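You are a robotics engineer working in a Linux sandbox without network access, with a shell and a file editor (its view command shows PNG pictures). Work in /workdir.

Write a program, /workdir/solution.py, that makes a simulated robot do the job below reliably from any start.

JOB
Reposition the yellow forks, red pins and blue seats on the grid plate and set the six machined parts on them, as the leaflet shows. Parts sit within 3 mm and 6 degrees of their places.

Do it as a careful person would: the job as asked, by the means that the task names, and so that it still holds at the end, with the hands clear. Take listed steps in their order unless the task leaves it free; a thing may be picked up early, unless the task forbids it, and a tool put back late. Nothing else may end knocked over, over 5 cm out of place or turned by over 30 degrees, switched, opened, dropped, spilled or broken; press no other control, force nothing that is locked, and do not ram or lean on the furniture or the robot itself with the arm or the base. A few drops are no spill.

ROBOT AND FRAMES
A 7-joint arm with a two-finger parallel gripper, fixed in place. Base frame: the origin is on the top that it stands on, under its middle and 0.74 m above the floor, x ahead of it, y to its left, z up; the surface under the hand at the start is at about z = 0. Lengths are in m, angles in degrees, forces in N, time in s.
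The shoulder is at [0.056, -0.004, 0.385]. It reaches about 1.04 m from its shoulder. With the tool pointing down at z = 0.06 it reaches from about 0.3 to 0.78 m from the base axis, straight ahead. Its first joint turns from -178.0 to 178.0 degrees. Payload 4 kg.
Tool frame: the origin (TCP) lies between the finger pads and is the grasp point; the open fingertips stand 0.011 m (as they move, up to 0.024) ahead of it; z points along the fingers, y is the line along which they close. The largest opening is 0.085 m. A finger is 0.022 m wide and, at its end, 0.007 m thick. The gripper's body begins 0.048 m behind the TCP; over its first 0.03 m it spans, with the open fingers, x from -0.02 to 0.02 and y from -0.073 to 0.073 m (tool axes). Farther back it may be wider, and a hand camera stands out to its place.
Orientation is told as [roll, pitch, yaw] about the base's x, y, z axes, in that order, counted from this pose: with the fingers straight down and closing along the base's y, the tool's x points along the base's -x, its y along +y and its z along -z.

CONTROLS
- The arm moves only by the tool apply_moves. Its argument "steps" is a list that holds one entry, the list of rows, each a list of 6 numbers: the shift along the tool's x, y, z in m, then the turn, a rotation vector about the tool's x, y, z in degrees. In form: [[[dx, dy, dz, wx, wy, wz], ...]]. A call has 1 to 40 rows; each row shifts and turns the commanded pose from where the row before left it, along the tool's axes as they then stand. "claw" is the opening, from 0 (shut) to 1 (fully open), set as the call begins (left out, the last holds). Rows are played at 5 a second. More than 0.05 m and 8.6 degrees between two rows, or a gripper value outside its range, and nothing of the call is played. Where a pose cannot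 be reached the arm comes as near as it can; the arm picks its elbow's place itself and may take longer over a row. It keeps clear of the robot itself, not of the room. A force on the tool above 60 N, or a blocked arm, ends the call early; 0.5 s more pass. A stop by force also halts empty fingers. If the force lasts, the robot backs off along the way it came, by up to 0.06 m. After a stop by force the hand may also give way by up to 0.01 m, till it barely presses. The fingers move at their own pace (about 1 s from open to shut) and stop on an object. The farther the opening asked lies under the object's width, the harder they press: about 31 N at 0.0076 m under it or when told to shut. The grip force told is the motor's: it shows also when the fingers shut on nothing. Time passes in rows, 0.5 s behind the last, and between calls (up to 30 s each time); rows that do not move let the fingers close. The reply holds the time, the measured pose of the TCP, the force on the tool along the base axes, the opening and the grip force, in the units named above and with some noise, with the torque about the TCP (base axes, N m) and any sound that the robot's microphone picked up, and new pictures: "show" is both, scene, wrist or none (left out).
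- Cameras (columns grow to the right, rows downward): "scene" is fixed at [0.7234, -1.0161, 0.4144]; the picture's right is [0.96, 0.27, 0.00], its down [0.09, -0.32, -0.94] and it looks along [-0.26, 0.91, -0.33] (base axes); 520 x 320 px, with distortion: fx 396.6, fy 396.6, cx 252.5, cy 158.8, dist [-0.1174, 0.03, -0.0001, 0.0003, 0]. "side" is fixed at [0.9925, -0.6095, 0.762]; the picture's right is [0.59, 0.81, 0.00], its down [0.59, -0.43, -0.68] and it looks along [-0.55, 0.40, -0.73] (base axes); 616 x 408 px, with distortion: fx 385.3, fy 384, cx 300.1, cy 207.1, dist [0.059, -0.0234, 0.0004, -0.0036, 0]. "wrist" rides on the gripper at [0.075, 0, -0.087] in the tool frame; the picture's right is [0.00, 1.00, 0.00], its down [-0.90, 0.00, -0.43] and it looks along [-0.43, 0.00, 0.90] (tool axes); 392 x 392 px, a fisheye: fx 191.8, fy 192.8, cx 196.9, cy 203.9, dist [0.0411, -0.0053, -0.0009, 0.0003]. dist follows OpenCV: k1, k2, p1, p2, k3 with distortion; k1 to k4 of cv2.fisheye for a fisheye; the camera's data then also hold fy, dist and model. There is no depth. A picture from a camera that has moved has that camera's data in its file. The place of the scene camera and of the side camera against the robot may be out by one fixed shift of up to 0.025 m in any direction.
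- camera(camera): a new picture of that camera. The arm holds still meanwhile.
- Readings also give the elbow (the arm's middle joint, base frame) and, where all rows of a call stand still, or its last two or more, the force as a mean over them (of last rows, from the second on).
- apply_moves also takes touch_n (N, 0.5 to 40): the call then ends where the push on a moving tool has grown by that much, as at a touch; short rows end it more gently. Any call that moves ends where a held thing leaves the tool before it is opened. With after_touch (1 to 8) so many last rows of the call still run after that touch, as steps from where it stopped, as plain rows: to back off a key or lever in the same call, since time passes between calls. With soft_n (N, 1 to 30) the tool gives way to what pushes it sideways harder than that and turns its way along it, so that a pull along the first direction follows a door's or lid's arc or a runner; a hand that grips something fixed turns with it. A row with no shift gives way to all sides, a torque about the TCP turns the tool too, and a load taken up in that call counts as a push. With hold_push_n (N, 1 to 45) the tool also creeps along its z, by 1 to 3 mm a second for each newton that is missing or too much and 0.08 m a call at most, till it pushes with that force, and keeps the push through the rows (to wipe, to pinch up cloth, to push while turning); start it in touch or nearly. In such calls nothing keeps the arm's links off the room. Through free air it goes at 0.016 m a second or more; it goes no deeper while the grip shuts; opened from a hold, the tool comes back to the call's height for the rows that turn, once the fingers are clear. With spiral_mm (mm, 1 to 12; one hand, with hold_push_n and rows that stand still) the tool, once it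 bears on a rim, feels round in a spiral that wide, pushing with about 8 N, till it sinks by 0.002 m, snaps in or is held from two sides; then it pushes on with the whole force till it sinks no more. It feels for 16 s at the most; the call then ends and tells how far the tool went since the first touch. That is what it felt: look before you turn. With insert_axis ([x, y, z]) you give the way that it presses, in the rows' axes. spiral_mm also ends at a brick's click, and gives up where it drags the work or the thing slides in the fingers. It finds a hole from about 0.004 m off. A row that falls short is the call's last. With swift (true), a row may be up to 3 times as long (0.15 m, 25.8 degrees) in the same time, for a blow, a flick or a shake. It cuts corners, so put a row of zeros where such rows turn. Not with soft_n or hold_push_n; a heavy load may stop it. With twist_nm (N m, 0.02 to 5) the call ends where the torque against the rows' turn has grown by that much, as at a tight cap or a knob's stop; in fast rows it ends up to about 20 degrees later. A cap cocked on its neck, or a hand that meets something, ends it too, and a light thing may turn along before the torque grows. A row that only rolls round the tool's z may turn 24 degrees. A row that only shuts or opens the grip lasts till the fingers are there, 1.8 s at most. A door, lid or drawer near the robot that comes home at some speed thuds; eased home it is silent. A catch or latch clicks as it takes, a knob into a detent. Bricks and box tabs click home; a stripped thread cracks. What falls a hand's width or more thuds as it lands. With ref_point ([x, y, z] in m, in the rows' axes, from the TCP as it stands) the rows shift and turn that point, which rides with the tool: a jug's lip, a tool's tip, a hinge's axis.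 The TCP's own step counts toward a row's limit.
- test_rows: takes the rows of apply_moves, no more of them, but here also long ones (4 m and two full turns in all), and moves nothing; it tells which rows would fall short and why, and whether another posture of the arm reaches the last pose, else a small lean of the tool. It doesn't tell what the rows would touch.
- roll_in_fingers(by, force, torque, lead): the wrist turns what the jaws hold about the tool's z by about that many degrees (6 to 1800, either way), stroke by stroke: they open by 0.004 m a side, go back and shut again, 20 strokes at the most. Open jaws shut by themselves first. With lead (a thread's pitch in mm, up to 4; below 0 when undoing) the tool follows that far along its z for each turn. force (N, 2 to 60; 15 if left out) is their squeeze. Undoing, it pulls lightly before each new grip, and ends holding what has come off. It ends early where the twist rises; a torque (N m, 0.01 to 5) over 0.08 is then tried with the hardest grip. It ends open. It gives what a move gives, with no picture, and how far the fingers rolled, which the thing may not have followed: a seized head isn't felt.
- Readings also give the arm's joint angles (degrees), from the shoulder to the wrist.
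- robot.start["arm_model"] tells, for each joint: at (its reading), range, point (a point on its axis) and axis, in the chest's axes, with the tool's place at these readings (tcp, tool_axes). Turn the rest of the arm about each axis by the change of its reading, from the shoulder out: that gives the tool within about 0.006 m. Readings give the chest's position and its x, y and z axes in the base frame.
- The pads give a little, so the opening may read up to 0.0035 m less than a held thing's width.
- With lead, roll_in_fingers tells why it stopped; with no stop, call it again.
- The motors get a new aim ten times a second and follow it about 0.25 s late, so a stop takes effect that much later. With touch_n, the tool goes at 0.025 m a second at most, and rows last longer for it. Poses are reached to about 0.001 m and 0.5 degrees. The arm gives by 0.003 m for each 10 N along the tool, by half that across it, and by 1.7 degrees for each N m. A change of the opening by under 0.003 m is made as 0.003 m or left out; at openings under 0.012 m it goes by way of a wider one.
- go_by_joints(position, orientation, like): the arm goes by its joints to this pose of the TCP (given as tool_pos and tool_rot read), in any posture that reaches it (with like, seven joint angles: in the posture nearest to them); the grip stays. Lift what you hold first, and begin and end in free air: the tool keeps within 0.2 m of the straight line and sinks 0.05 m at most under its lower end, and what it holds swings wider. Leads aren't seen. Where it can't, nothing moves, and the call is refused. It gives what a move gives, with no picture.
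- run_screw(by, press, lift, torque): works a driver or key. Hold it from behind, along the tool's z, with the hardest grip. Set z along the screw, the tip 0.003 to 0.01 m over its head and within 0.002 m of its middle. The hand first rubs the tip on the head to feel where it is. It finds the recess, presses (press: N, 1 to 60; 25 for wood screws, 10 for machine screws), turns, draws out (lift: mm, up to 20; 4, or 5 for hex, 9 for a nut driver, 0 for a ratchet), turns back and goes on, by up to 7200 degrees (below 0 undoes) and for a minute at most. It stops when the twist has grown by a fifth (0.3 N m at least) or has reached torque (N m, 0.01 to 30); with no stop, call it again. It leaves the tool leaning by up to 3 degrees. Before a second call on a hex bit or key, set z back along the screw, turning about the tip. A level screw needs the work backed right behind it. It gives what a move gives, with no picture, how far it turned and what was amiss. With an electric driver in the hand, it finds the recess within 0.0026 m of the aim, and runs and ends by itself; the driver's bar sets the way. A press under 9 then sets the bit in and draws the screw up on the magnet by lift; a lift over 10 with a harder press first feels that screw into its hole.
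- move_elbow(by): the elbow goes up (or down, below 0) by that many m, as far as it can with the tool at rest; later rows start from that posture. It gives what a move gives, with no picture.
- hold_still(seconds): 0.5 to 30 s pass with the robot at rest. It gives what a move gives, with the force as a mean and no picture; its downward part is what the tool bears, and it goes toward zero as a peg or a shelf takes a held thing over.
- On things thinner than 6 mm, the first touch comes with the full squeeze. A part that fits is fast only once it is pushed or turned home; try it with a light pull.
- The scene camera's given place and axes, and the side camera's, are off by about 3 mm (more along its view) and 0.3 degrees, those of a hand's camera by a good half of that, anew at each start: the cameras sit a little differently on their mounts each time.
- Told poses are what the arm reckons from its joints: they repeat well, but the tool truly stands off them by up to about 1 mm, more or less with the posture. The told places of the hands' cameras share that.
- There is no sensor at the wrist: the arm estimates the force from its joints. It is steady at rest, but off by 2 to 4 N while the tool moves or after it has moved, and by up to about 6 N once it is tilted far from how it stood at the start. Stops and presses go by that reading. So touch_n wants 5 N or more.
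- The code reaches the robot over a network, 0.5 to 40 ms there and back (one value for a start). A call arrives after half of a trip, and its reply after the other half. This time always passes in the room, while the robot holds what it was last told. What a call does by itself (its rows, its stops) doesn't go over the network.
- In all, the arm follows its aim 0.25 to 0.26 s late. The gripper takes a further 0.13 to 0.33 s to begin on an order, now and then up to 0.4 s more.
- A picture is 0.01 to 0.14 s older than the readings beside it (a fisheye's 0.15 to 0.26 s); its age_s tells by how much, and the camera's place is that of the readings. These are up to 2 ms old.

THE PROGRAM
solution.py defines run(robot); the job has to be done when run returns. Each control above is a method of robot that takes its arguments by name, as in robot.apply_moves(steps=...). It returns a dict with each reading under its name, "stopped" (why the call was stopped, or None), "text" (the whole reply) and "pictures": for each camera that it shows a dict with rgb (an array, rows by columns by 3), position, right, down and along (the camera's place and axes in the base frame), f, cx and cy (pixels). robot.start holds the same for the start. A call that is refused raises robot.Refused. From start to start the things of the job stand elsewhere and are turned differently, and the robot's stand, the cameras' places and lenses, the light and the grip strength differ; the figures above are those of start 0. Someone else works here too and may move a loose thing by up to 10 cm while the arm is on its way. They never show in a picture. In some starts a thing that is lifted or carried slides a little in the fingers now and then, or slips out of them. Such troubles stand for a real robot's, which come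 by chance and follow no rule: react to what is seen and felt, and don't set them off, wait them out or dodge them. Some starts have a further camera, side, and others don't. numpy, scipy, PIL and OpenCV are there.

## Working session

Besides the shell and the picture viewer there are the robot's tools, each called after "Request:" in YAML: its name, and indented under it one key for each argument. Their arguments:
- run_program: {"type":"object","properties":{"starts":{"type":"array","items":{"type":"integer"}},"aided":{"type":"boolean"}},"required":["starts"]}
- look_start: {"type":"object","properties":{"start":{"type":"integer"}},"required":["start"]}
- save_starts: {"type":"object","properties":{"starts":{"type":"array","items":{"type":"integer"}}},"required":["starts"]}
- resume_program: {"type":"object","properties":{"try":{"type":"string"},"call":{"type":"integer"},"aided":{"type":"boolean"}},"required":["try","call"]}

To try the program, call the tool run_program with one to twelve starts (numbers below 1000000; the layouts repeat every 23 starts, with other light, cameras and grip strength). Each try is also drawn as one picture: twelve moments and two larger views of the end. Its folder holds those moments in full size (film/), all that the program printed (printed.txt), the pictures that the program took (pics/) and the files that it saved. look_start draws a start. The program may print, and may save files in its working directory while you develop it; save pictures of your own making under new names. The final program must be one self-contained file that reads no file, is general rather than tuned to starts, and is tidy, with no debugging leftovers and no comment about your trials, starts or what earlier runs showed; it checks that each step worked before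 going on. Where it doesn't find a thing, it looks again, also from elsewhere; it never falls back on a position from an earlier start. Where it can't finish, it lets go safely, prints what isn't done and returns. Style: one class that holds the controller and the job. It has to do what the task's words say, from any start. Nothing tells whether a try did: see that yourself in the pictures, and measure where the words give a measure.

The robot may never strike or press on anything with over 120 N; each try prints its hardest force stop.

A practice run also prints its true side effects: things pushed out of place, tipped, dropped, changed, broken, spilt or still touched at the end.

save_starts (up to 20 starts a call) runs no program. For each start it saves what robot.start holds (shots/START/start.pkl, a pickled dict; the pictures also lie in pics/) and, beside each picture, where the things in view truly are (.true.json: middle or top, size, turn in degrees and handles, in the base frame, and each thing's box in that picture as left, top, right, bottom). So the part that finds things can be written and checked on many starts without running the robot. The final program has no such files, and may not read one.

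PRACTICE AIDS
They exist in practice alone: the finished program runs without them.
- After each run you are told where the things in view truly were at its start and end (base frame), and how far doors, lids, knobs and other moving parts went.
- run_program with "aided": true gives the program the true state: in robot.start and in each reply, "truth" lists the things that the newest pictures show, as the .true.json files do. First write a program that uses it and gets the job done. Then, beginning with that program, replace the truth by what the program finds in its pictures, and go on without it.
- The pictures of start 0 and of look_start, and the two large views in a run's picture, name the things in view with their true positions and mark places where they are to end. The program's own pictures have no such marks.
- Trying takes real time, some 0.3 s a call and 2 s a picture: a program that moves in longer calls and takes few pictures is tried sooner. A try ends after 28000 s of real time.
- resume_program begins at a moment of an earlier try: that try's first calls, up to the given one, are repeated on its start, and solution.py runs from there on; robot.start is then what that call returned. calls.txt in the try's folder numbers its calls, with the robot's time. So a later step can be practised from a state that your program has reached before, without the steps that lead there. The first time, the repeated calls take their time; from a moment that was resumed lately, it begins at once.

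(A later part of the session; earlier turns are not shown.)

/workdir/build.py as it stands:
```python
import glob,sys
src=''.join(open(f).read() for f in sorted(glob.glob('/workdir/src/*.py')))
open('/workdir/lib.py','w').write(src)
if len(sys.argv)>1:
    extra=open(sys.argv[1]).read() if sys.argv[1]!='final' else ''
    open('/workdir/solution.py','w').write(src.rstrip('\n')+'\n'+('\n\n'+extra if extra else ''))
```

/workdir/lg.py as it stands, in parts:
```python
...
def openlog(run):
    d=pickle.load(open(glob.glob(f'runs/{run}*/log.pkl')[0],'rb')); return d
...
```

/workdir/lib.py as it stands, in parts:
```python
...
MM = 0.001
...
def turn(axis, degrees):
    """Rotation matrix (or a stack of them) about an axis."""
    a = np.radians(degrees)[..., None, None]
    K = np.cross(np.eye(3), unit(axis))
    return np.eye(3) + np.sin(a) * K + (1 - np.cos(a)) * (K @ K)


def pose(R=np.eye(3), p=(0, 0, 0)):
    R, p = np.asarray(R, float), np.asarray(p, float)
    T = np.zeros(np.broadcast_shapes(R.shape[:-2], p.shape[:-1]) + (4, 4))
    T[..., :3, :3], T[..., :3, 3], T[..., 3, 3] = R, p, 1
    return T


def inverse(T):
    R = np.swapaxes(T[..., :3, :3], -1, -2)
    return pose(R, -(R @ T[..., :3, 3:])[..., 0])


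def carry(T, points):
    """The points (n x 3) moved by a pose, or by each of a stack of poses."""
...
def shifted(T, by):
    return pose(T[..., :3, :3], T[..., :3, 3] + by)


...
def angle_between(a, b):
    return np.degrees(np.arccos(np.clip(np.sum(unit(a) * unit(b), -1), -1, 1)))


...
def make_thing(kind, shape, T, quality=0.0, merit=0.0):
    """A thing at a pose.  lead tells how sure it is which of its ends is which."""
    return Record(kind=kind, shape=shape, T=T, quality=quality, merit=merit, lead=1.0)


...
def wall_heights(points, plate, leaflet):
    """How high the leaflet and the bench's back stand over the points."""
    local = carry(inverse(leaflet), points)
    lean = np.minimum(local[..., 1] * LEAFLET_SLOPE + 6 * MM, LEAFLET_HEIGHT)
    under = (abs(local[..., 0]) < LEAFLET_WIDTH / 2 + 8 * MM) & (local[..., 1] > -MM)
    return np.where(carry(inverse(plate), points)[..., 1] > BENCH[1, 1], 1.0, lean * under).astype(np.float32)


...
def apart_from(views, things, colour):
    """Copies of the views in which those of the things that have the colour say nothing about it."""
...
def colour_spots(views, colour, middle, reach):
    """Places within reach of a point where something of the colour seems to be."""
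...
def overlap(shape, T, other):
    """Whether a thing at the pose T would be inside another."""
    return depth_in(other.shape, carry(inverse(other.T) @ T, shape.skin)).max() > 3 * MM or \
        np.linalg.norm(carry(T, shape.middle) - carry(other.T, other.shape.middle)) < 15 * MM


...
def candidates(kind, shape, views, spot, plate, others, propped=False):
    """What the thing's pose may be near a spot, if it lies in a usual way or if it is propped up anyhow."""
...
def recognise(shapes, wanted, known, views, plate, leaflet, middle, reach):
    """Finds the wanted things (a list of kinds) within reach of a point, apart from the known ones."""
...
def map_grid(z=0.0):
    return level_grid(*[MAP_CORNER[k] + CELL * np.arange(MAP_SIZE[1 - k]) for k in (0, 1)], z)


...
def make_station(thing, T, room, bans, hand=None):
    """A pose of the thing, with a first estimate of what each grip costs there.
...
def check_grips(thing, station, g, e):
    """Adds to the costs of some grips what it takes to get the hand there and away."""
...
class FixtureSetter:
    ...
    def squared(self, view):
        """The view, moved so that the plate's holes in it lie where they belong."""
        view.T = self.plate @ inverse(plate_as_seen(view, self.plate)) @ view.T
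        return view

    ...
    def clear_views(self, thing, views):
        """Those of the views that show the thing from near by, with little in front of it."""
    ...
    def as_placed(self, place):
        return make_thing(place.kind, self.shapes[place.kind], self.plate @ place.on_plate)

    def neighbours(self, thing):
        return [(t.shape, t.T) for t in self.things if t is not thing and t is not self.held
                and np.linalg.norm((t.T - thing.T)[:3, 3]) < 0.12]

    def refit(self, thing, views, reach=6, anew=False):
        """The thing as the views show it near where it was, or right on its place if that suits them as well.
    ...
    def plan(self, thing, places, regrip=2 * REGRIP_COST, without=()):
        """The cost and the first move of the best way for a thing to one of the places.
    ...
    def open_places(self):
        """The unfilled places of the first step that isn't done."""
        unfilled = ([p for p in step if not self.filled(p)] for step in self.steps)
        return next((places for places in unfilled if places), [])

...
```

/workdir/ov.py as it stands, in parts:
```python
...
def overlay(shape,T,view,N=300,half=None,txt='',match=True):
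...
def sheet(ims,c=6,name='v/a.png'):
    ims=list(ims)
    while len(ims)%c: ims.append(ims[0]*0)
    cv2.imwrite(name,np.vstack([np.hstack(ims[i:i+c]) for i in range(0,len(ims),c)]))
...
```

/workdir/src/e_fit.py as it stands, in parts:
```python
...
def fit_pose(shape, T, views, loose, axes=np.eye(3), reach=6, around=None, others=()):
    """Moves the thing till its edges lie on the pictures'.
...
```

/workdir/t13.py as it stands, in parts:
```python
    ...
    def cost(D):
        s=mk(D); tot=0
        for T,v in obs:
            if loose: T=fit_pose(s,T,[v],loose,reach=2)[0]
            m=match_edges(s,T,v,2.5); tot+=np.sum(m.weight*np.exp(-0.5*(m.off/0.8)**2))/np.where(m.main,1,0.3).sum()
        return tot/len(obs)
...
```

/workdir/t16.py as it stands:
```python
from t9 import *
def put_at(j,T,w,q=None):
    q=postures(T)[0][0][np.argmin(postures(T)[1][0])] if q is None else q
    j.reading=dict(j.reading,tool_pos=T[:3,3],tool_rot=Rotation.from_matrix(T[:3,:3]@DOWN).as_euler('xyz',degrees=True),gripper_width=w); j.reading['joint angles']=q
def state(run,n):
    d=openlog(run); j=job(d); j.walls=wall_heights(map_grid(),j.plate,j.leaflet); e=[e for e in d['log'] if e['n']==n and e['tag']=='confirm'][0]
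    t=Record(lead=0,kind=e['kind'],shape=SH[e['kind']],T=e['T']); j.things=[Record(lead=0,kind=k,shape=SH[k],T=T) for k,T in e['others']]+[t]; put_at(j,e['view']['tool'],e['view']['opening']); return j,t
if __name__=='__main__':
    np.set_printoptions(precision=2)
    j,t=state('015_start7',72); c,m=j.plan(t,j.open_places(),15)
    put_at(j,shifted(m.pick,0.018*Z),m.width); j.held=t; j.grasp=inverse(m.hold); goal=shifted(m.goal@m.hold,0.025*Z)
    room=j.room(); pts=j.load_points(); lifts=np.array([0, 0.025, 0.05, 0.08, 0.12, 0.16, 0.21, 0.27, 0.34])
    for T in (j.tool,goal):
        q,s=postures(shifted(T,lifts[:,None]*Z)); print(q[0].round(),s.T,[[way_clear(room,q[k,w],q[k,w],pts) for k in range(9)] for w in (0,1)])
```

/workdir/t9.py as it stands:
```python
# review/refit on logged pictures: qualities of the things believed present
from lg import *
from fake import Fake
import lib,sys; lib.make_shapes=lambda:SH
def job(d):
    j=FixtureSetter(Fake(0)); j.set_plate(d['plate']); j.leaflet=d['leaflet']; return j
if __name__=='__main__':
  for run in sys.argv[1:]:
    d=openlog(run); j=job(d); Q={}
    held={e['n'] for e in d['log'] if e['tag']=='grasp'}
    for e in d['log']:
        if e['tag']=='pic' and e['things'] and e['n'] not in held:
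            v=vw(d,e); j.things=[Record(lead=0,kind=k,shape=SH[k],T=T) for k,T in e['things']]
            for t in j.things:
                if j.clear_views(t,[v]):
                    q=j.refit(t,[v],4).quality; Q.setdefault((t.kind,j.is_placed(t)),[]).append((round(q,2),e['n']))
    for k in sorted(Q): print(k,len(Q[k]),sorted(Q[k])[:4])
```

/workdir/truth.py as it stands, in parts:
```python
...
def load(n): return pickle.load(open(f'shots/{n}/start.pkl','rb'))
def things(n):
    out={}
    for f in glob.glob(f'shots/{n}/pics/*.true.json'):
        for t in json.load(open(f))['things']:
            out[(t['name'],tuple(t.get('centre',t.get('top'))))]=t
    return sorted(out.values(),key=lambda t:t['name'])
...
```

View /workdir/v/a.png

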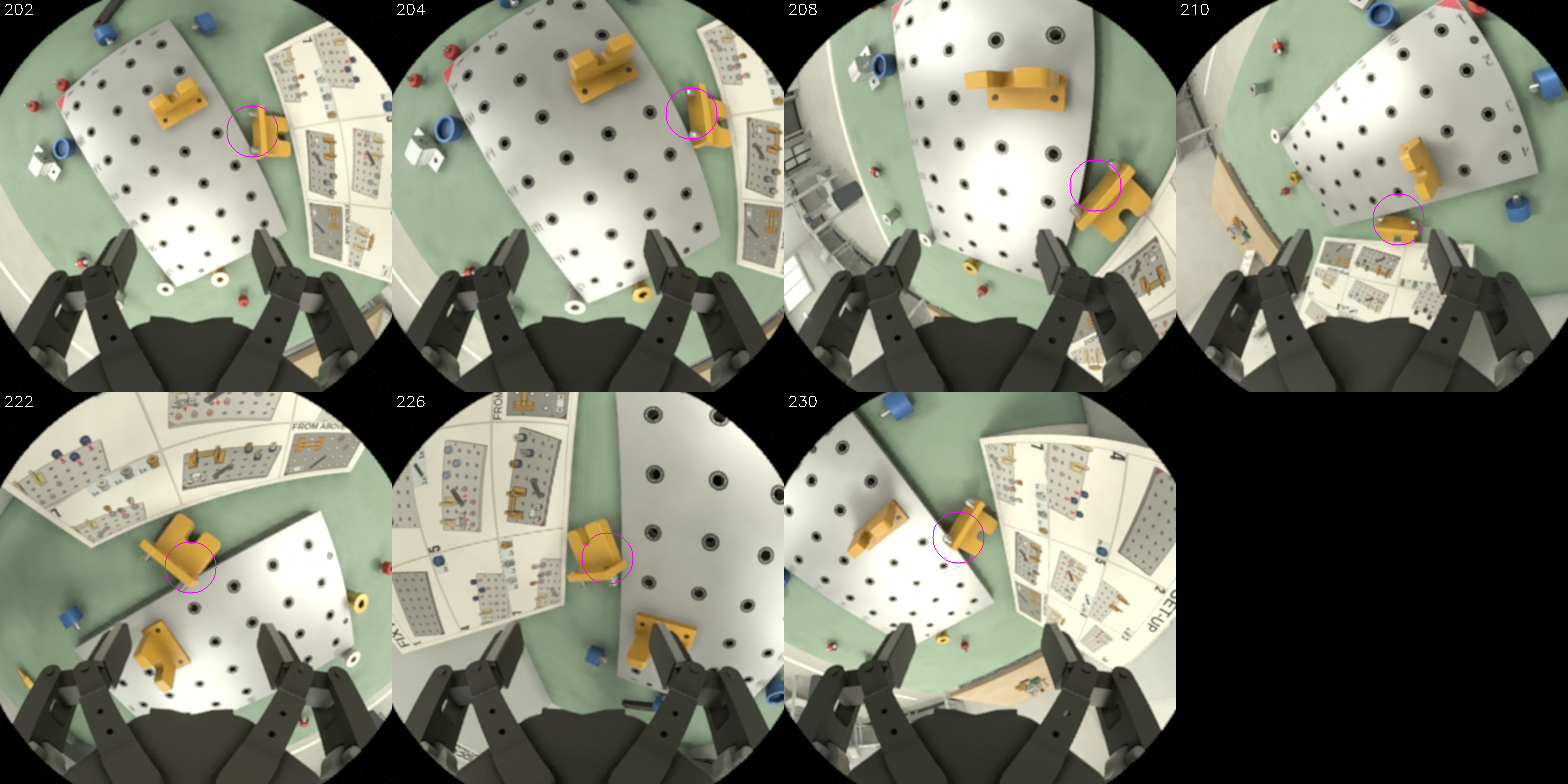

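```bash
cd /workdir && export OMP_NUM_THREADS=1 OPENBLAS_NUM_THREADS=1 && python3 build.py x_dbg.py >/dev/null && python3 build.py final && cat > t58.py <<'E'
from t16 import *
import sys
np.set_printoptions(precision=3,suppress=True)
d=openlog('032_start134'); j=job(d); j.walls=wall_heights(map_grid(),j.plate,j.leaflet)
es=[e for e in d['log'] if e['tag']=='pic']
for n in (210,230):
    e=[e for e in es if e['n']>n][0]; e0=[e for e in es if e['n']<=n][-1]
    a=202 if n==210 else 218
    views=[j.squared(vw(d,x)) for x in es if a<x['n']<=n]
    j.things=[make_thing(k,SH[k],T) for k,T in e0['things']]
    F=recognise(SH,['fork'],j.things,views,j.plate,j.leaflet,np.array([.57,.38,0]),0.2); t=F[0]; j.things.append(t)
    print(n,t.quality,t.T, [x for x in e0['truth'] if 'fork' in x['name']])
    put_at(j,e0['view']['tool'],0.085)
    print('in leaflet frame',carry(inverse(j.leaflet)@t.T,t.shape.skin).max(0),carry(inverse(j.leaflet)@t.T,t.shape.skin).min(0))
    room=j.room([t]); st=make_station(t,t.T,room,[],j.tool); g,e_=np.nonzero(np.isfinite(st.cost)); print(len(g))
    check_grips(t,st,g,e_); g,e_=np.nonzero(np.isfinite(st.cost)); print('left',len(g), set((t.shape.grips.width[g]*1e3).round()))
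    if len(g):
        tools=st.poses[e_]@t.shape.grips.hold[g]; print(np.unique(angle_between(tools[:,:3,2],-Z).round()), st.cost[g,e_].min())
    print(j.plan(t,j.open_places())[0])
E
python3 t58.py
```

```text
Traceback (most recent call last):
  File "/workdir/t58.py", line 11, in <module>
    F=recognise(SH,['fork'],j.things,views,j.plate,j.leaflet,np.array([.57,.38,0]),0.2); t=F[0]; j.things.append(t)
                                                                                           ~^^^
IndexError: list index out of range
```

```bash
cd /workdir && export OMP_NUM_THREADS=1 OPENBLAS_NUM_THREADS=1 && cat > t58.py <<'E'
from t16 import *
import sys
np.set_printoptions(precision=3,suppress=True)
d=openlog('032_start134'); j=job(d); j.walls=wall_heights(map_grid(),j.plate,j.leaflet)
es=[e for e in d['log'] if e['tag']=='pic']
for n in (210,230):
    e0=[e for e in es if e['n']<=n][-1]
    a=202 if n==210 else 218
    views=[j.squared(vw(d,x)) for x in es if a<x['n']<=n]
    j.things=[make_thing(k,SH[k],T) for k,T in e0['things']]
    tt=[x for x in e0['truth'] if 'fork' in x['name'] and x['tilt']>20][0]; print(tt)
    sp=colour_spots(views,'yellow',np.array(tt['centre']),0.1); print(sp, wall_heights(sp,j.plate,j.leaflet))
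    F=[f for p in (False,True) for f in candidates('fork',SH['fork'],views,np.array(tt['centre'])*[1,1,0],j.plate,[],p)]
    print([(round(f.quality,2),round(f.colour,2)) for f in F])
    t=max(F,key=lambda f:f.merit+f.colour); j.things.append(t)
    print(n,t.quality,t.T, carry(t.T,t.shape.middle))
    put_at(j,e0['view']['tool'],0.085)
    print('in leaflet frame',carry(inverse(j.leaflet)@t.T,t.shape.skin).max(0),carry(inverse(j.leaflet)@t.T,t.shape.skin).min(0))
    room=j.room([t]); st=make_station(t,t.T,room,[],j.tool); g,e_=np.nonzero(np.isfinite(st.cost)); print(len(g))
    check_grips(t,st,g,e_); g,e_=np.nonzero(np.isfinite(st.cost)); print('left',len(g), set((t.shape.grips.width[g]*1e3).round()))
    if len(g):
        tools=st.poses[e_]@t.shape.grips.hold[g]; print(np.unique(angle_between(tools[:,:3,2],-Z).round()), st.cost[g,e_].min())
    print(j.plan(t,j.open_places())[0])
E
python3 t58.py
```

```text
{'name': 'yellow fork', 'centre': [0.591, 0.4, 0.028], 'size': [0.08, 0.036, 0.075], 'yaw': -30.0, 'tilt': 92, 'foot_top_z': [-0.002, 0.057]}
[[0.576 0.385 0.   ]
 [0.491 0.31  0.   ]
 [0.671 0.48  0.   ]] [ 0.022 -0.     0.205]
[(0.38, np.float64(0.82))]
210 0.3841543754547925 [[-0.797  0.031  0.603  0.575]
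 [ 0.543  0.473  0.694  0.376]
 [-0.264  0.88  -0.394  0.022]
 [ 0.     0.     0.     1.   ]] [0.598 0.404 0.011]
in leaflet frame [-0.026  0.076  0.046] [-0.124 -0.02  -0.009]
2402
left 0 set()
inf
{'name': 'yellow fork', 'centre': [0.574, 0.4, 0.028], 'size': [0.08, 0.036, 0.075], 'yaw': -67.0, 'tilt': 92, 'foot_top_z': [-0.002, 0.058]}
[[0.579 0.385 0.   ]
 [0.474 0.315 0.   ]
 [0.669 0.475 0.   ]] [ 0.022 -0.     0.195]
[(0.64, np.float64(0.82)), (0.62, np.float64(0.8)), (0.64, np.float64(0.74)), (0.65, np.float64(0.74))]
230 0.6447820506528582 [[ 0.368  0.079  0.926  0.539]
 [-0.886 -0.272  0.376  0.387]
 [ 0.282 -0.959 -0.03   0.033]
 [ 0.     0.     0.     1.   ]] [0.574 0.4   0.027]
in leaflet frame [-0.052  0.062  0.056] [-0.144 -0.025 -0.   ]
2640
left 0 set()
inf
```

```bash
cd /workdir && export OMP_NUM_THREADS=1 OPENBLAS_NUM_THREADS=1 && cat > t59.py <<'E'
# leaflet: believed foot against the true leaflet over time, in all logged aided runs
import glob,pickle,numpy as np,sys
from lib import *
np.set_printoptions(precision=3,suppress=True)
for g in sorted(sum([glob.glob('runs/'+r+'*/log.pkl') for r in sys.argv[1:]],[])):
    d=pickle.load(open(g,'rb')); last=None; s=''
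    for e in d['log']:
        t=[t for t in e['truth'] or [] if 'leaflet' in t['name'] or 'sheet' in t['name'] or 'instr' in t['name']]
        if t:
            c=carry(inverse(d['leaflet']),np.array(t[0]['centre']))
            if last is None or np.linalg.norm(c-last)>0.003: s+=' n%d %s yaw %s'%(e['n'],c[:2],t[0]['yaw']); last=c
    print(g[5:-8],s)
E
python3 t59.py 032 031 025
```

```text
025_start69  n4 [-0.     0.094] yaw -49.0
025_start70  n4 [-0.001  0.093] yaw -177.0
025_start71  n4 [0.    0.096] yaw -177.0
025_start72  n4 [-0.     0.095] yaw 179.0
025_start73  n4 [-0.001  0.094] yaw 177.0
025_start74  n4 [0.002 0.095] yaw -4.0
025_start75  n4 [-0.003  0.094] yaw 0.0
025_start76  n4 [-0.001  0.094] yaw -136.0
025_start77  n4 [-0.001  0.095] yaw 6.0
025_start78  n4 [-0.002  0.095] yaw -2.0
025_start79  n4 [-0.003  0.096] yaw -175.0
025_start80  n4 [0.002 0.095] yaw 178.0
031_start1015  n4 [-0.001  0.095] yaw 179.0
031_start1023  n4 [0.001 0.096] yaw 178.0
031_start1032  n4 [-0.001  0.096] yaw 177.0
031_start110  n4 [0.003 0.094] yaw -44.0
031_start111  n4 [0.    0.094] yaw 2.0
031_start112  n4 [0.002 0.096] yaw 177.0
031_start113  n4 [-0.     0.095] yaw 175.0
031_start114  n4 [-0.     0.094] yaw -179.0
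031_start239  n4 [-0.006  0.094] yaw -2.0
031_start262  n5 [-0.006  0.094] yaw -2.0
032_start127  n2 [-0.002  0.095] yaw 178.0
032_start128  n2 [-0.001  0.096] yaw 180.0
032_start129  n4 [-0.001  0.096] yaw 176.0
032_start130  n4 [-0.003  0.094] yaw -179.0
032_start131  n4 [-0.004  0.095] yaw -177.0
032_start132  n4 [-0.002  0.095] yaw -5.0
032_start133  n4 [0.002 0.094] yaw -44.0
032_start134  n4 [-0.005  0.096] yaw 2.0 n81 [0.021 0.146] yaw -11.0
032_start135  n2 [0.003 0.096] yaw 177.0 n203 [0.002 0.104] yaw 177.0
032_start136  n4 [0.    0.094] yaw 175.0
032_start137  n4 [-0.     0.097] yaw -179.0
032_start138  n4 [0.    0.094] yaw -49.0
```

```bash
cd /workdir && export OMP_NUM_THREADS=1 OPENBLAS_NUM_THREADS=1 && cat src/e_fit.py | sed -n 95,180p && cat > t60.py <<'E'
from t16 import *
import sys,time
np.set_printoptions(precision=3,suppress=True)
run,a,b,kind=sys.argv[1],int(sys.argv[2]),int(sys.argv[3]),sys.argv[4]
d=openlog(run); j=job(d); j.walls=wall_heights(map_grid(),j.plate,j.leaflet)
es=[e for e in d['log'] if e['tag']=='pic' and a<e['n']<=b]
views=[j.squared(vw(d,x)) for x in es]
j.things=[make_thing(k,SH[k],T) for k,T in es[0]['things']]
tt=[x for e in es for x in e['truth'] if kind in x['name']]; print(tt[0])
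place=[p for p in j.places if p.kind==kind][0]; hope=j.as_placed(place); others=j.neighbours(hope); sh=hope.shape
for k in range(1,len(views)+1):
    near=j.clear_views(hope,views[:k]); print(es[k-1]['n'],len(near),[round(j.refit(hope,[v]).quality,2) for v in near])
    if len(near)>1:
        t=time.time(); R=[]
        for way in range(0,360,60):
            mid=pose(p=carry(hope.T,sh.middle))
            T=shifted(mid@pose(turn(turn(Z,way)@X,12))@inverse(mid)@hope.T,3*MM*Z)
            T,q=fit_pose(sh,T,near,(5,5,4,10,10,10),others=others); R.append((q,T))
            print('   ',round(q,2),(carry(T,sh.middle)-tt[0]['centre'])*1e3,angle_between(T[:3,2],Z).round())
        print(time.time()-t)
E
python3 t60.py 032_start130 381 400 'nylon bush'
```

```text
    line = pixels[:, None] + normals[:, None] * offsets[:, None]
    aside = unit(along)[:, None] * 0.7
    profile = (sample(view.image, line + aside) + sample(view.image, line - aside)) / 2
    if mirrors_bench(shape, T, view):
        curved = outline & ~shape.sharp[keep]
        profile[curved] = 100 * sample(view.maps["metal"], line[curved])[..., None]
    change = profile[:, 4:-2] - profile[:, 2:-4]
    brightness = profile.mean(2).mean(1, keepdims=True) + 40
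    strength = np.linalg.norm(change, axis=2) / brightness
    blurred = np.minimum(0.7 * np.linalg.norm(profile[:, 6:] - profile[:, :-6], axis=2) / brightness, 2 * strength)
    gate = np.ones_like(strength)
    colours = shape.colours[keep]
    for colour in set(colours):
        rows = colours == colour
        if colour == "bore":
            gate[rows] = soft(-change[rows].sum(2), 0, 10) * 0.75 + 0.25
        else:
            rows &= outline
            has = sample(view.maps[colour], line[rows])
            least = 0.02 if colour in ("red", "blue", "yellow") else 0.4
            gate[rows] = np.maximum(has[:, :-6] - has[:, 6:], least)
    offsets = offsets[3:-3]
    peak = (strength[:, 1:-1] >= strength[:, :-2]) & (strength[:, 1:-1] > strength[:, 2:])
    merit = peak * (np.maximum(strength, blurred).clip(0, 0.5) * gate)[:, 1:-1]
    best = np.argmax(merit * np.exp(-0.5 * (offsets[1:-1] / (0.7 * reach)) ** 2), 1)
    rows = np.arange(len(keep))
    a, b, c = (strength[rows, best + k] for k in range(3))
    off = offsets[best + 1] + 0.25 * (a - c) / np.minimum(a + c - 2 * b, -1e-6)
    main = outline | (colours == "bore")
    weight = soft(merit[rows, best], 0.07, 0.1) * np.where(main, 1, 0.3)
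    return Record(points=points, pixels=pixels, normals=normals, off=np.clip(off, -reach, reach), weight=weight,
                  main=main)


def fit_pose(shape, T, views, loose, axes=np.eye(3), reach=6, around=None, others=()):
    """Moves the thing till its edges lie on the pictures'.

    loose tells how far it may well be from the pose around: three shifts (mm)
    and three turns (degrees) along the given axes.  Gives the pose and the
    share of its outline that was found.
    """
    around = T if around is None else around
    stiff = np.diag(1 / np.r_[np.array(loose[:3]) * MM, np.radians(loose[3:])]) @ np.kron(np.eye(2), axes.T)
    for span in [s for s in (9, 6, 6, 4, 4, 2.5, 2.5) if s <= reach] + [1.5, 1.5]:
        middle = carry(T, shape.middle)
        rows, offs, weights, mains = [], [], [], []
        for view in views:
            m = match_edges(shape, T, view, span, others)
            slope = np.stack([np.sum((project(view, m.points + a * 1e-4) - m.pixels) * m.normals, 1) * 1e4
                              for a in (X, Y, Z)], 1)
            rows.append(np.c_[slope, np.cross(m.points - middle, slope)])
            offs.append(m.off), weights.append(m.weight), mains.append(m.main)
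        A, off, weight, main = (np.concatenate(v) for v in (rows, offs, weights, mains))
        if main.sum() < 8:
            return T, 0.0
        gone = np.r_[middle - carry(around, shape.middle), rotation_vector(T[:3, :3] @ around[:3, :3].T)]
        step = np.zeros(6)
        for scale in (1.0, 0.5, 0.3):
            w = weight / (1 + ((off - A @ step) / (scale * span)) ** 2)
            step = np.linalg.solve(A.T @ (A * w[:, None]) + stiff.T @ stiff, A.T @ (w * off) - stiff.T @ stiff @ gone)
        T = pose(p=middle) @ small_pose(step) @ pose(p=-middle) @ T
    found = weight * np.exp(-0.5 * ((off - A @ step) / 0.6) ** 2)
    return T, float(found[main].mean())


def in_sight(view, points):
    """Whether the points fall within the picture, and neither hand nor stand hides them."""
    pixels = project(view, points)
    height, width = view.rgb.shape[:2]
    inside = np.all((pixels > 4) & (pixels < [width - 5, height - 5]), -1)
    if view.fisheye:
        inside &= np.linalg.norm(pixels - view.c, axis=-1) < 1.04 * view.f[0]
    eye = view.T[:3, 3]
    for low, high in STAND_BOXES:
        inside &= ~behind_box(eye, points, low, high)
    if view.tool is not None:
        to_tool = inverse(view.tool)
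        eye, points = carry(to_tool, eye), carry(to_tool, points)
        for low, high, _ in hand_boxes(view.opening + 2 * MM)[:9]:
            inside &= ~behind_box(eye, points, low - [MM, 0, 0], high + [MM, 0, MM])
    return inside


{'name': 'nylon bush', 'centre': [0.164, 0.08, 0.054], 'size': [0.034, 0.034, 0.039], 'yaw': 24.0, 'tilt': 54, 'foot_top_z': [0.023, 0.085]}
387 1 [0.29]
391 2 [0.29, 0.22]
    0.33 [ 6.853 -5.562  3.775] 1.0
    0.24 [-0.778 -1.691  0.513] 25.0
    0.32 [ 5.814 -3.812  2.568] 9.0
    0.33 [ 7.409 -4.706  4.65 ] 7.0
    0.33 [ 6.958 -4.745  4.691] 6.0
    0.33 [ 6.912 -5.386  4.317] 4.0
0.6782658100128174
395 3 [0.29, 0.22, 0.25]
    0.31 [ 6.581 -5.421  3.514] 4.0
    0.25 [-0.727 -1.407  0.882] 26.0
    0.29 [ 7.314 -4.799  4.056] 7.0
    0.29 [ 6.697 -4.803  3.919] 6.0
    0.29 [ 6.746 -5.164  3.77 ] 8.0
    0.3 [ 6.324 -5.552  3.373] 5.0
1.016620397567749
```

```bash
cd /workdir && export OMP_NUM_THREADS=1 OPENBLAS_NUM_THREADS=1 && cat > t60.py <<'E'
from t16 import *
import sys,time
np.set_printoptions(precision=3,suppress=True)
run,a,b,kind=sys.argv[1],int(sys.argv[2]),int(sys.argv[3]),sys.argv[4]
d=openlog(run); j=job(d); j.walls=wall_heights(map_grid(),j.plate,j.leaflet)
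es=[e for e in d['log'] if e['tag']=='pic' and a<e['n']<=b]
views=[j.squared(vw(d,x)) for x in es]
j.things=[make_thing(k,SH[k],T) for k,T in es[0]['things']]
tt=[x for e in es for x in e['truth'] if kind in x['name']]; print(tt[0]); c=np.array(tt[0]['centre']); sh=SH[kind]
others=[(t.shape,t.T) for t in j.things if np.linalg.norm(t.T[:3,3]-c)<0.1]
ims=[]
for k in range(2,len(views)+1):
    rest=apart_from(views[:k],j.things,sh.colour)
    sp=colour_spots(rest,sh.colour,c,0.2); print(es[k-1]['n'],'spots',[(np.hypot(*(s-c)[:2])*1e3).round() for s in sp])
    s=min(sp,key=lambda s:np.linalg.norm(s-c))
    for p in (False,True):
        F=candidates(kind,sh,rest,s,j.plate,others,p)
        for f in F: print('  ',p,'q %.2f m %.2f c %.2f'%(f.quality,f.merit,f.colour),(carry(f.T,sh.middle)-c)*1e3,angle_between(f.T[:3,2],Z).round(),[overlap(sh,f.T,t) for t in j.things if np.linalg.norm(t.T[:3,3]-c)<0.06])
F=F or [j.as_placed([p for p in j.places if p.kind==kind][0])]
sheet([overlay(sh,max(F,key=lambda f:f.merit).T,v,300,half=0.04) for v in views],len(views))
E
rm -f v/a.png; python3 t60.py 032_start130 381 400 'nylon bush'
```

```text
{'name': 'nylon bush', 'centre': [0.164, 0.08, 0.054], 'size': [0.034, 0.034, 0.039], 'yaw': 24.0, 'tilt': 54, 'foot_top_z': [0.023, 0.085]}
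391 spots [np.float64(152.0), np.float64(16.0), np.float64(195.0), np.float64(103.0), np.float64(78.0), np.float64(68.0), np.float64(66.0), np.float64(156.0), np.float64(110.0)]
   False q 0.36 m 0.36 c 0.51 [ -6.081   2.268 -18.165] 84.0 [np.True_]
   True q 0.78 m 0.78 c 0.80 [-0.356  0.198  0.713] 49.0 [np.True_]
   True q 0.46 m 0.46 c 0.85 [-1.141  0.163 -0.854] 153.0 [np.True_]
   True q 0.86 m 0.86 c 0.60 [-0.332 -0.082 -0.055] 53.0 [np.True_]
395 spots [np.float64(146.0), np.float64(16.0), np.float64(202.0), np.float64(103.0), np.float64(78.0), np.float64(68.0), np.float64(66.0), np.float64(110.0), np.float64(178.0), np.float64(156.0)]
   True q 0.82 m 0.82 c 0.81 [ 0.028 -0.021  0.543] 53.0 [np.True_]
   True q 0.49 m 0.49 c 0.86 [-0.374  0.256  0.429] 151.0 [np.True_]
   True q 0.47 m 0.47 c 0.78 [-0.336  0.232  0.498] 152.0 [np.True_]
```

```bash
cd /workdir && cat src/b_shapes.py; grep -n "depth_in\|def hidden" src/*.py
```

```text
# ---------------------------------------------------------------- the things
# A thing is a few prisms, in mm, standing upright on the origin, x along it.

def rectangle(x0, x1, y0, y1):
    return np.array([[x0, y0], [x1, y0], [x1, y1], [x0, y1]], float)


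def arc(x, y, radius, start, end, count):
    a = np.radians(np.linspace(start, end, count))
    return np.stack([x + radius * np.cos(a), y + radius * np.sin(a)], 1)


def disc(radius, x=0, y=0, sides=36):
    return arc(x, y, radius, 0, 360, sides + 1)[:-1]


def prism(outline, axis, low, high, colour):
    frame = {"x": [Y, Z, X], "y": [X, Z, Y], "z": [X, Y, Z]}[axis]
    return Record(outline=outline * MM, frame=np.array(frame), low=low * MM, high=high * MM, colour=colour)


def prism_distance(part, points):
    """Signed distance from the points to a prism."""
    step, size = 0.25 * MM, 800
    mask = np.zeros((size, size), np.uint8)
    cv2.fillPoly(mask, [np.round((part.outline / step + size / 2) * 16).astype(np.int32)], 1, shift=4)
    flat = (cv2.distanceTransform(1 - mask, cv2.DIST_L2, 5) - cv2.distanceTransform(mask, cv2.DIST_L2, 5)) * step
    local = points @ part.frame.T
    across = sample(flat, local[..., :2] / step + size / 2, 0.1)
    along = np.maximum(part.low - local[..., 2], local[..., 2] - part.high)
    return np.maximum(across, along)


def prism_edges(part, spacing=2.5 * MM):
    """Points on a prism's edges: place, direction and the two faces' normals."""
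    a, b = part.outline, np.roll(part.outline, -1, 0)
    tangents = np.c_[unit(b - a), np.zeros(len(a))]
    normals = np.cross(tangents, Z)
    rows = []
    for k in range(len(a)):
        count = max(1, round(np.linalg.norm(b[k] - a[k]) / spacing))
        for s, (w, cap) in itertools.product((np.arange(count) + 0.5) / count, ((part.low, -Z), (part.high, Z))):
            rows.append([np.r_[a[k] + s * (b[k] - a[k]), w], tangents[k], normals[k], cap])
        count = max(1, round((part.high - part.low) / spacing))
        for s in (np.arange(count) + 0.5) / count:
            rows.append([np.r_[a[k], part.low + s * (part.high - part.low)], Z, normals[k - 1], normals[k]])
    return np.array(rows) @ part.frame


def make_shape(parts, bores=()):
    """Everything that is needed to see, grip and avoid a thing.

    bores are the mouths of its holes: middle (mm), outward normal, radius (mm).
    """
    edges, colours = [], []
    for part in parts:
        e = prism_edges(part)
        outside = e[:, 0] + unit(e[:, 2] + e[:, 3]) * 0.4 * MM
        free = np.ones(len(e), bool)
        for other in parts:
            if other is not part:
                free &= prism_distance(other, outside) > 0.45 * MM
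        edges.append(e[free])
        colours += [part.colour] * free.sum()
    for middle, normal, radius in bores:
        ring = turn(normal, np.arange(0, 360, 20)) @ unit(np.cross(normal, [1, 1, 1]))
        edges.append(np.stack([(middle + ring * radius) * MM, np.cross(normal, ring), -ring, ring * 0 + normal], 1))
        colours += ["bore"] * len(ring)
    edges = np.concatenate(edges)
    low = np.round(edges[:, 0].min(0), 3) - 3 * MM
    high = edges[:, 0].max(0) + 3.5 * MM
    cells = np.stack(np.meshgrid(*[np.arange(a, b, MM) for a, b in zip(low, high)], indexing="ij"), -1)
    each = np.stack([prism_distance(part, cells) for part in parts])
    field = each.min(0)
    skin = (field < 0) & (field > -1.2 * MM)
    main = parts[0].colour
    core = each[[part.colour == main for part in parts]].min(0)
    inner = cells[(core < -1.5 * MM) & (core > -3 * MM)]
    return Record(edges=edges, colours=np.array(colours), colour=main, low=low, field=field,
                  middle=(edges[:, 0].min(0) + edges[:, 0].max(0)) / 2,
                  sharp=np.sum(edges[:, 2] * edges[:, 3], 1) < 0.7,
                  skin=spread(np.r_[edges[:, 0], cells[skin]], 260), inner=spread(inner, 48),
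                  bare=cells[skin & (core > 0.5 * MM)], solid=cells[skin])


def spread(points, count):
    """Some of the points, as far apart from each other as can be."""
    chosen, gaps = [], np.linalg.norm(points - points.mean(0), axis=1)
    for k in range(count):
        chosen.append(points[np.argmax(gaps)])
        new = np.linalg.norm(points - chosen[-1], axis=1)
        gaps = np.minimum(gaps, new) if k else new
    return np.array(chosen)


def depth_in(shape, points):
    """How deep the points (in the thing's frame) lie inside it; below 0 outside."""
    index = np.clip(np.round((points - shape.low) / MM).astype(int), 0, np.array(shape.field.shape) - 1)
    return -shape.field[index[..., 0], index[..., 1], index[..., 2]]


def make_shapes():
    upright = np.r_[[[-34, 22.3], [34, 22.3]], arc(27.5, 68.5, 6.5, 0, 90, 5), [[12.5, 75], [9, 71.5]],
                    arc(0, 60, 9, 0, -180, 9), [[-9, 71.5], [-12.5, 75]], arc(-27.5, 68.5, 6.5, 90, 180, 5)]
    boss = np.r_[[[-18, 9.7], [18, 9.7]], arc(8, 34, 10, 0, 90, 4), arc(-8, 34, 10, 90, 180, 4)]
    shapes = {
        "fork": make_shape([prism(rectangle(-40, 40, -13.6, 22), "z", 13, 22.3, "yellow"),
                            prism(upright, "y", 8.3, 22, "yellow"),
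                            prism(disc(4.7, -30, sides=16), "z", 0.5, 13, "metal"),
                            prism(disc(4.7, 30, sides=16), "z", 0.5, 13, "metal")],
                           [((x, -1.7, 22.3), Z, 3.75) for x in (-30, 30)]),
        "pin": make_shape([prism(disc(11.85), "z", 13, 28.2, "red"), prism(disc(4.9, sides=16), "z", 0.3, 13, "metal"),
                           prism(disc(3.8, sides=16), "z", 28.2, 43, "metal"),
                           prism(disc(2, sides=8), "z", 43, 46.5, "metal")]),
        "seat": make_shape([prism(disc(18.9), "z", 12.7, 35.4, "blue"),
                            prism(disc(5.1, sides=16), "z", 0.3, 12.7, "metal")],
                           [((0, 0, 35.4), Z, 15.6)]),
        "shaft": make_shape([prism(disc(13.86, sides=6), "x", -35, 35, "brass"),
                             prism(disc(7.75, sides=24), "x", -59.6, -35, "brass"),
                             prism(disc(7.75, sides=24), "x", 35, 59.6, "brass")]),
        "pillow block": make_shape([prism(rectangle(-42, 42, -16, 16), "z", 0.3, 9.7, "metal"),
                                    prism(boss, "y", -16, 16, "metal")],
                                   [((x, 0, z), n, 4.6) for x in (-30, 30) for z, n in ((0.3, -Z), (9.7, Z))]
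                                   + [((0, 16 * s, 26), s * Y, 8.5) for s in (-1, 1)]),
        "tie bar": make_shape([prism(rectangle(-53.7, 53.7, -10.9, 10.9), "z", 0, 15, "black")],
                              [((x, 0, z), n, 4.5) for x in (-42.5, 42.5) for z, n in ((0, -Z), (15, Z))]),
    }
    for name, colour in (("brass bush", "brass"), ("steel bush", "metal"), ("nylon bush", "metal")):
        shapes[name] = make_shape([prism(disc(17), "z", 29.6, 38.6, colour), prism(disc(14), "z", 0, 29.6, colour)],
                                  [((0, 0, 38.6), Z, 6.9), ((0, 0, 0), -Z, 6.9)])
    for kind, shape in shapes.items():
        shape.ways, shape.leanings = (resting(kind, shape, lies) for lies in (LYING[kind], leanings(kind)))
        shape.grips, shape.shiny = make_grips(kind, shape), kind in ("steel bush", "pillow block")
    return shapes


src/b_shapes.py:96:def depth_in(shape, points):
src/e_fit.py:37:def hidden(shape, T, points, eye, beyond=False):
src/e_fit.py:43:    return depth_in(shape, local[:, None] + way[:, None] * steps[:, None]).max(1) > (0 if beyond else 0.8 * MM)
src/f_find.py:187:    return depth_in(other.shape, carry(inverse(other.T) @ T, shape.skin)).max() > 3 * MM or \
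src/h_plan.py:68:    return depth_in(shape, carry(tools, points)).max(1, initial=-1)
```

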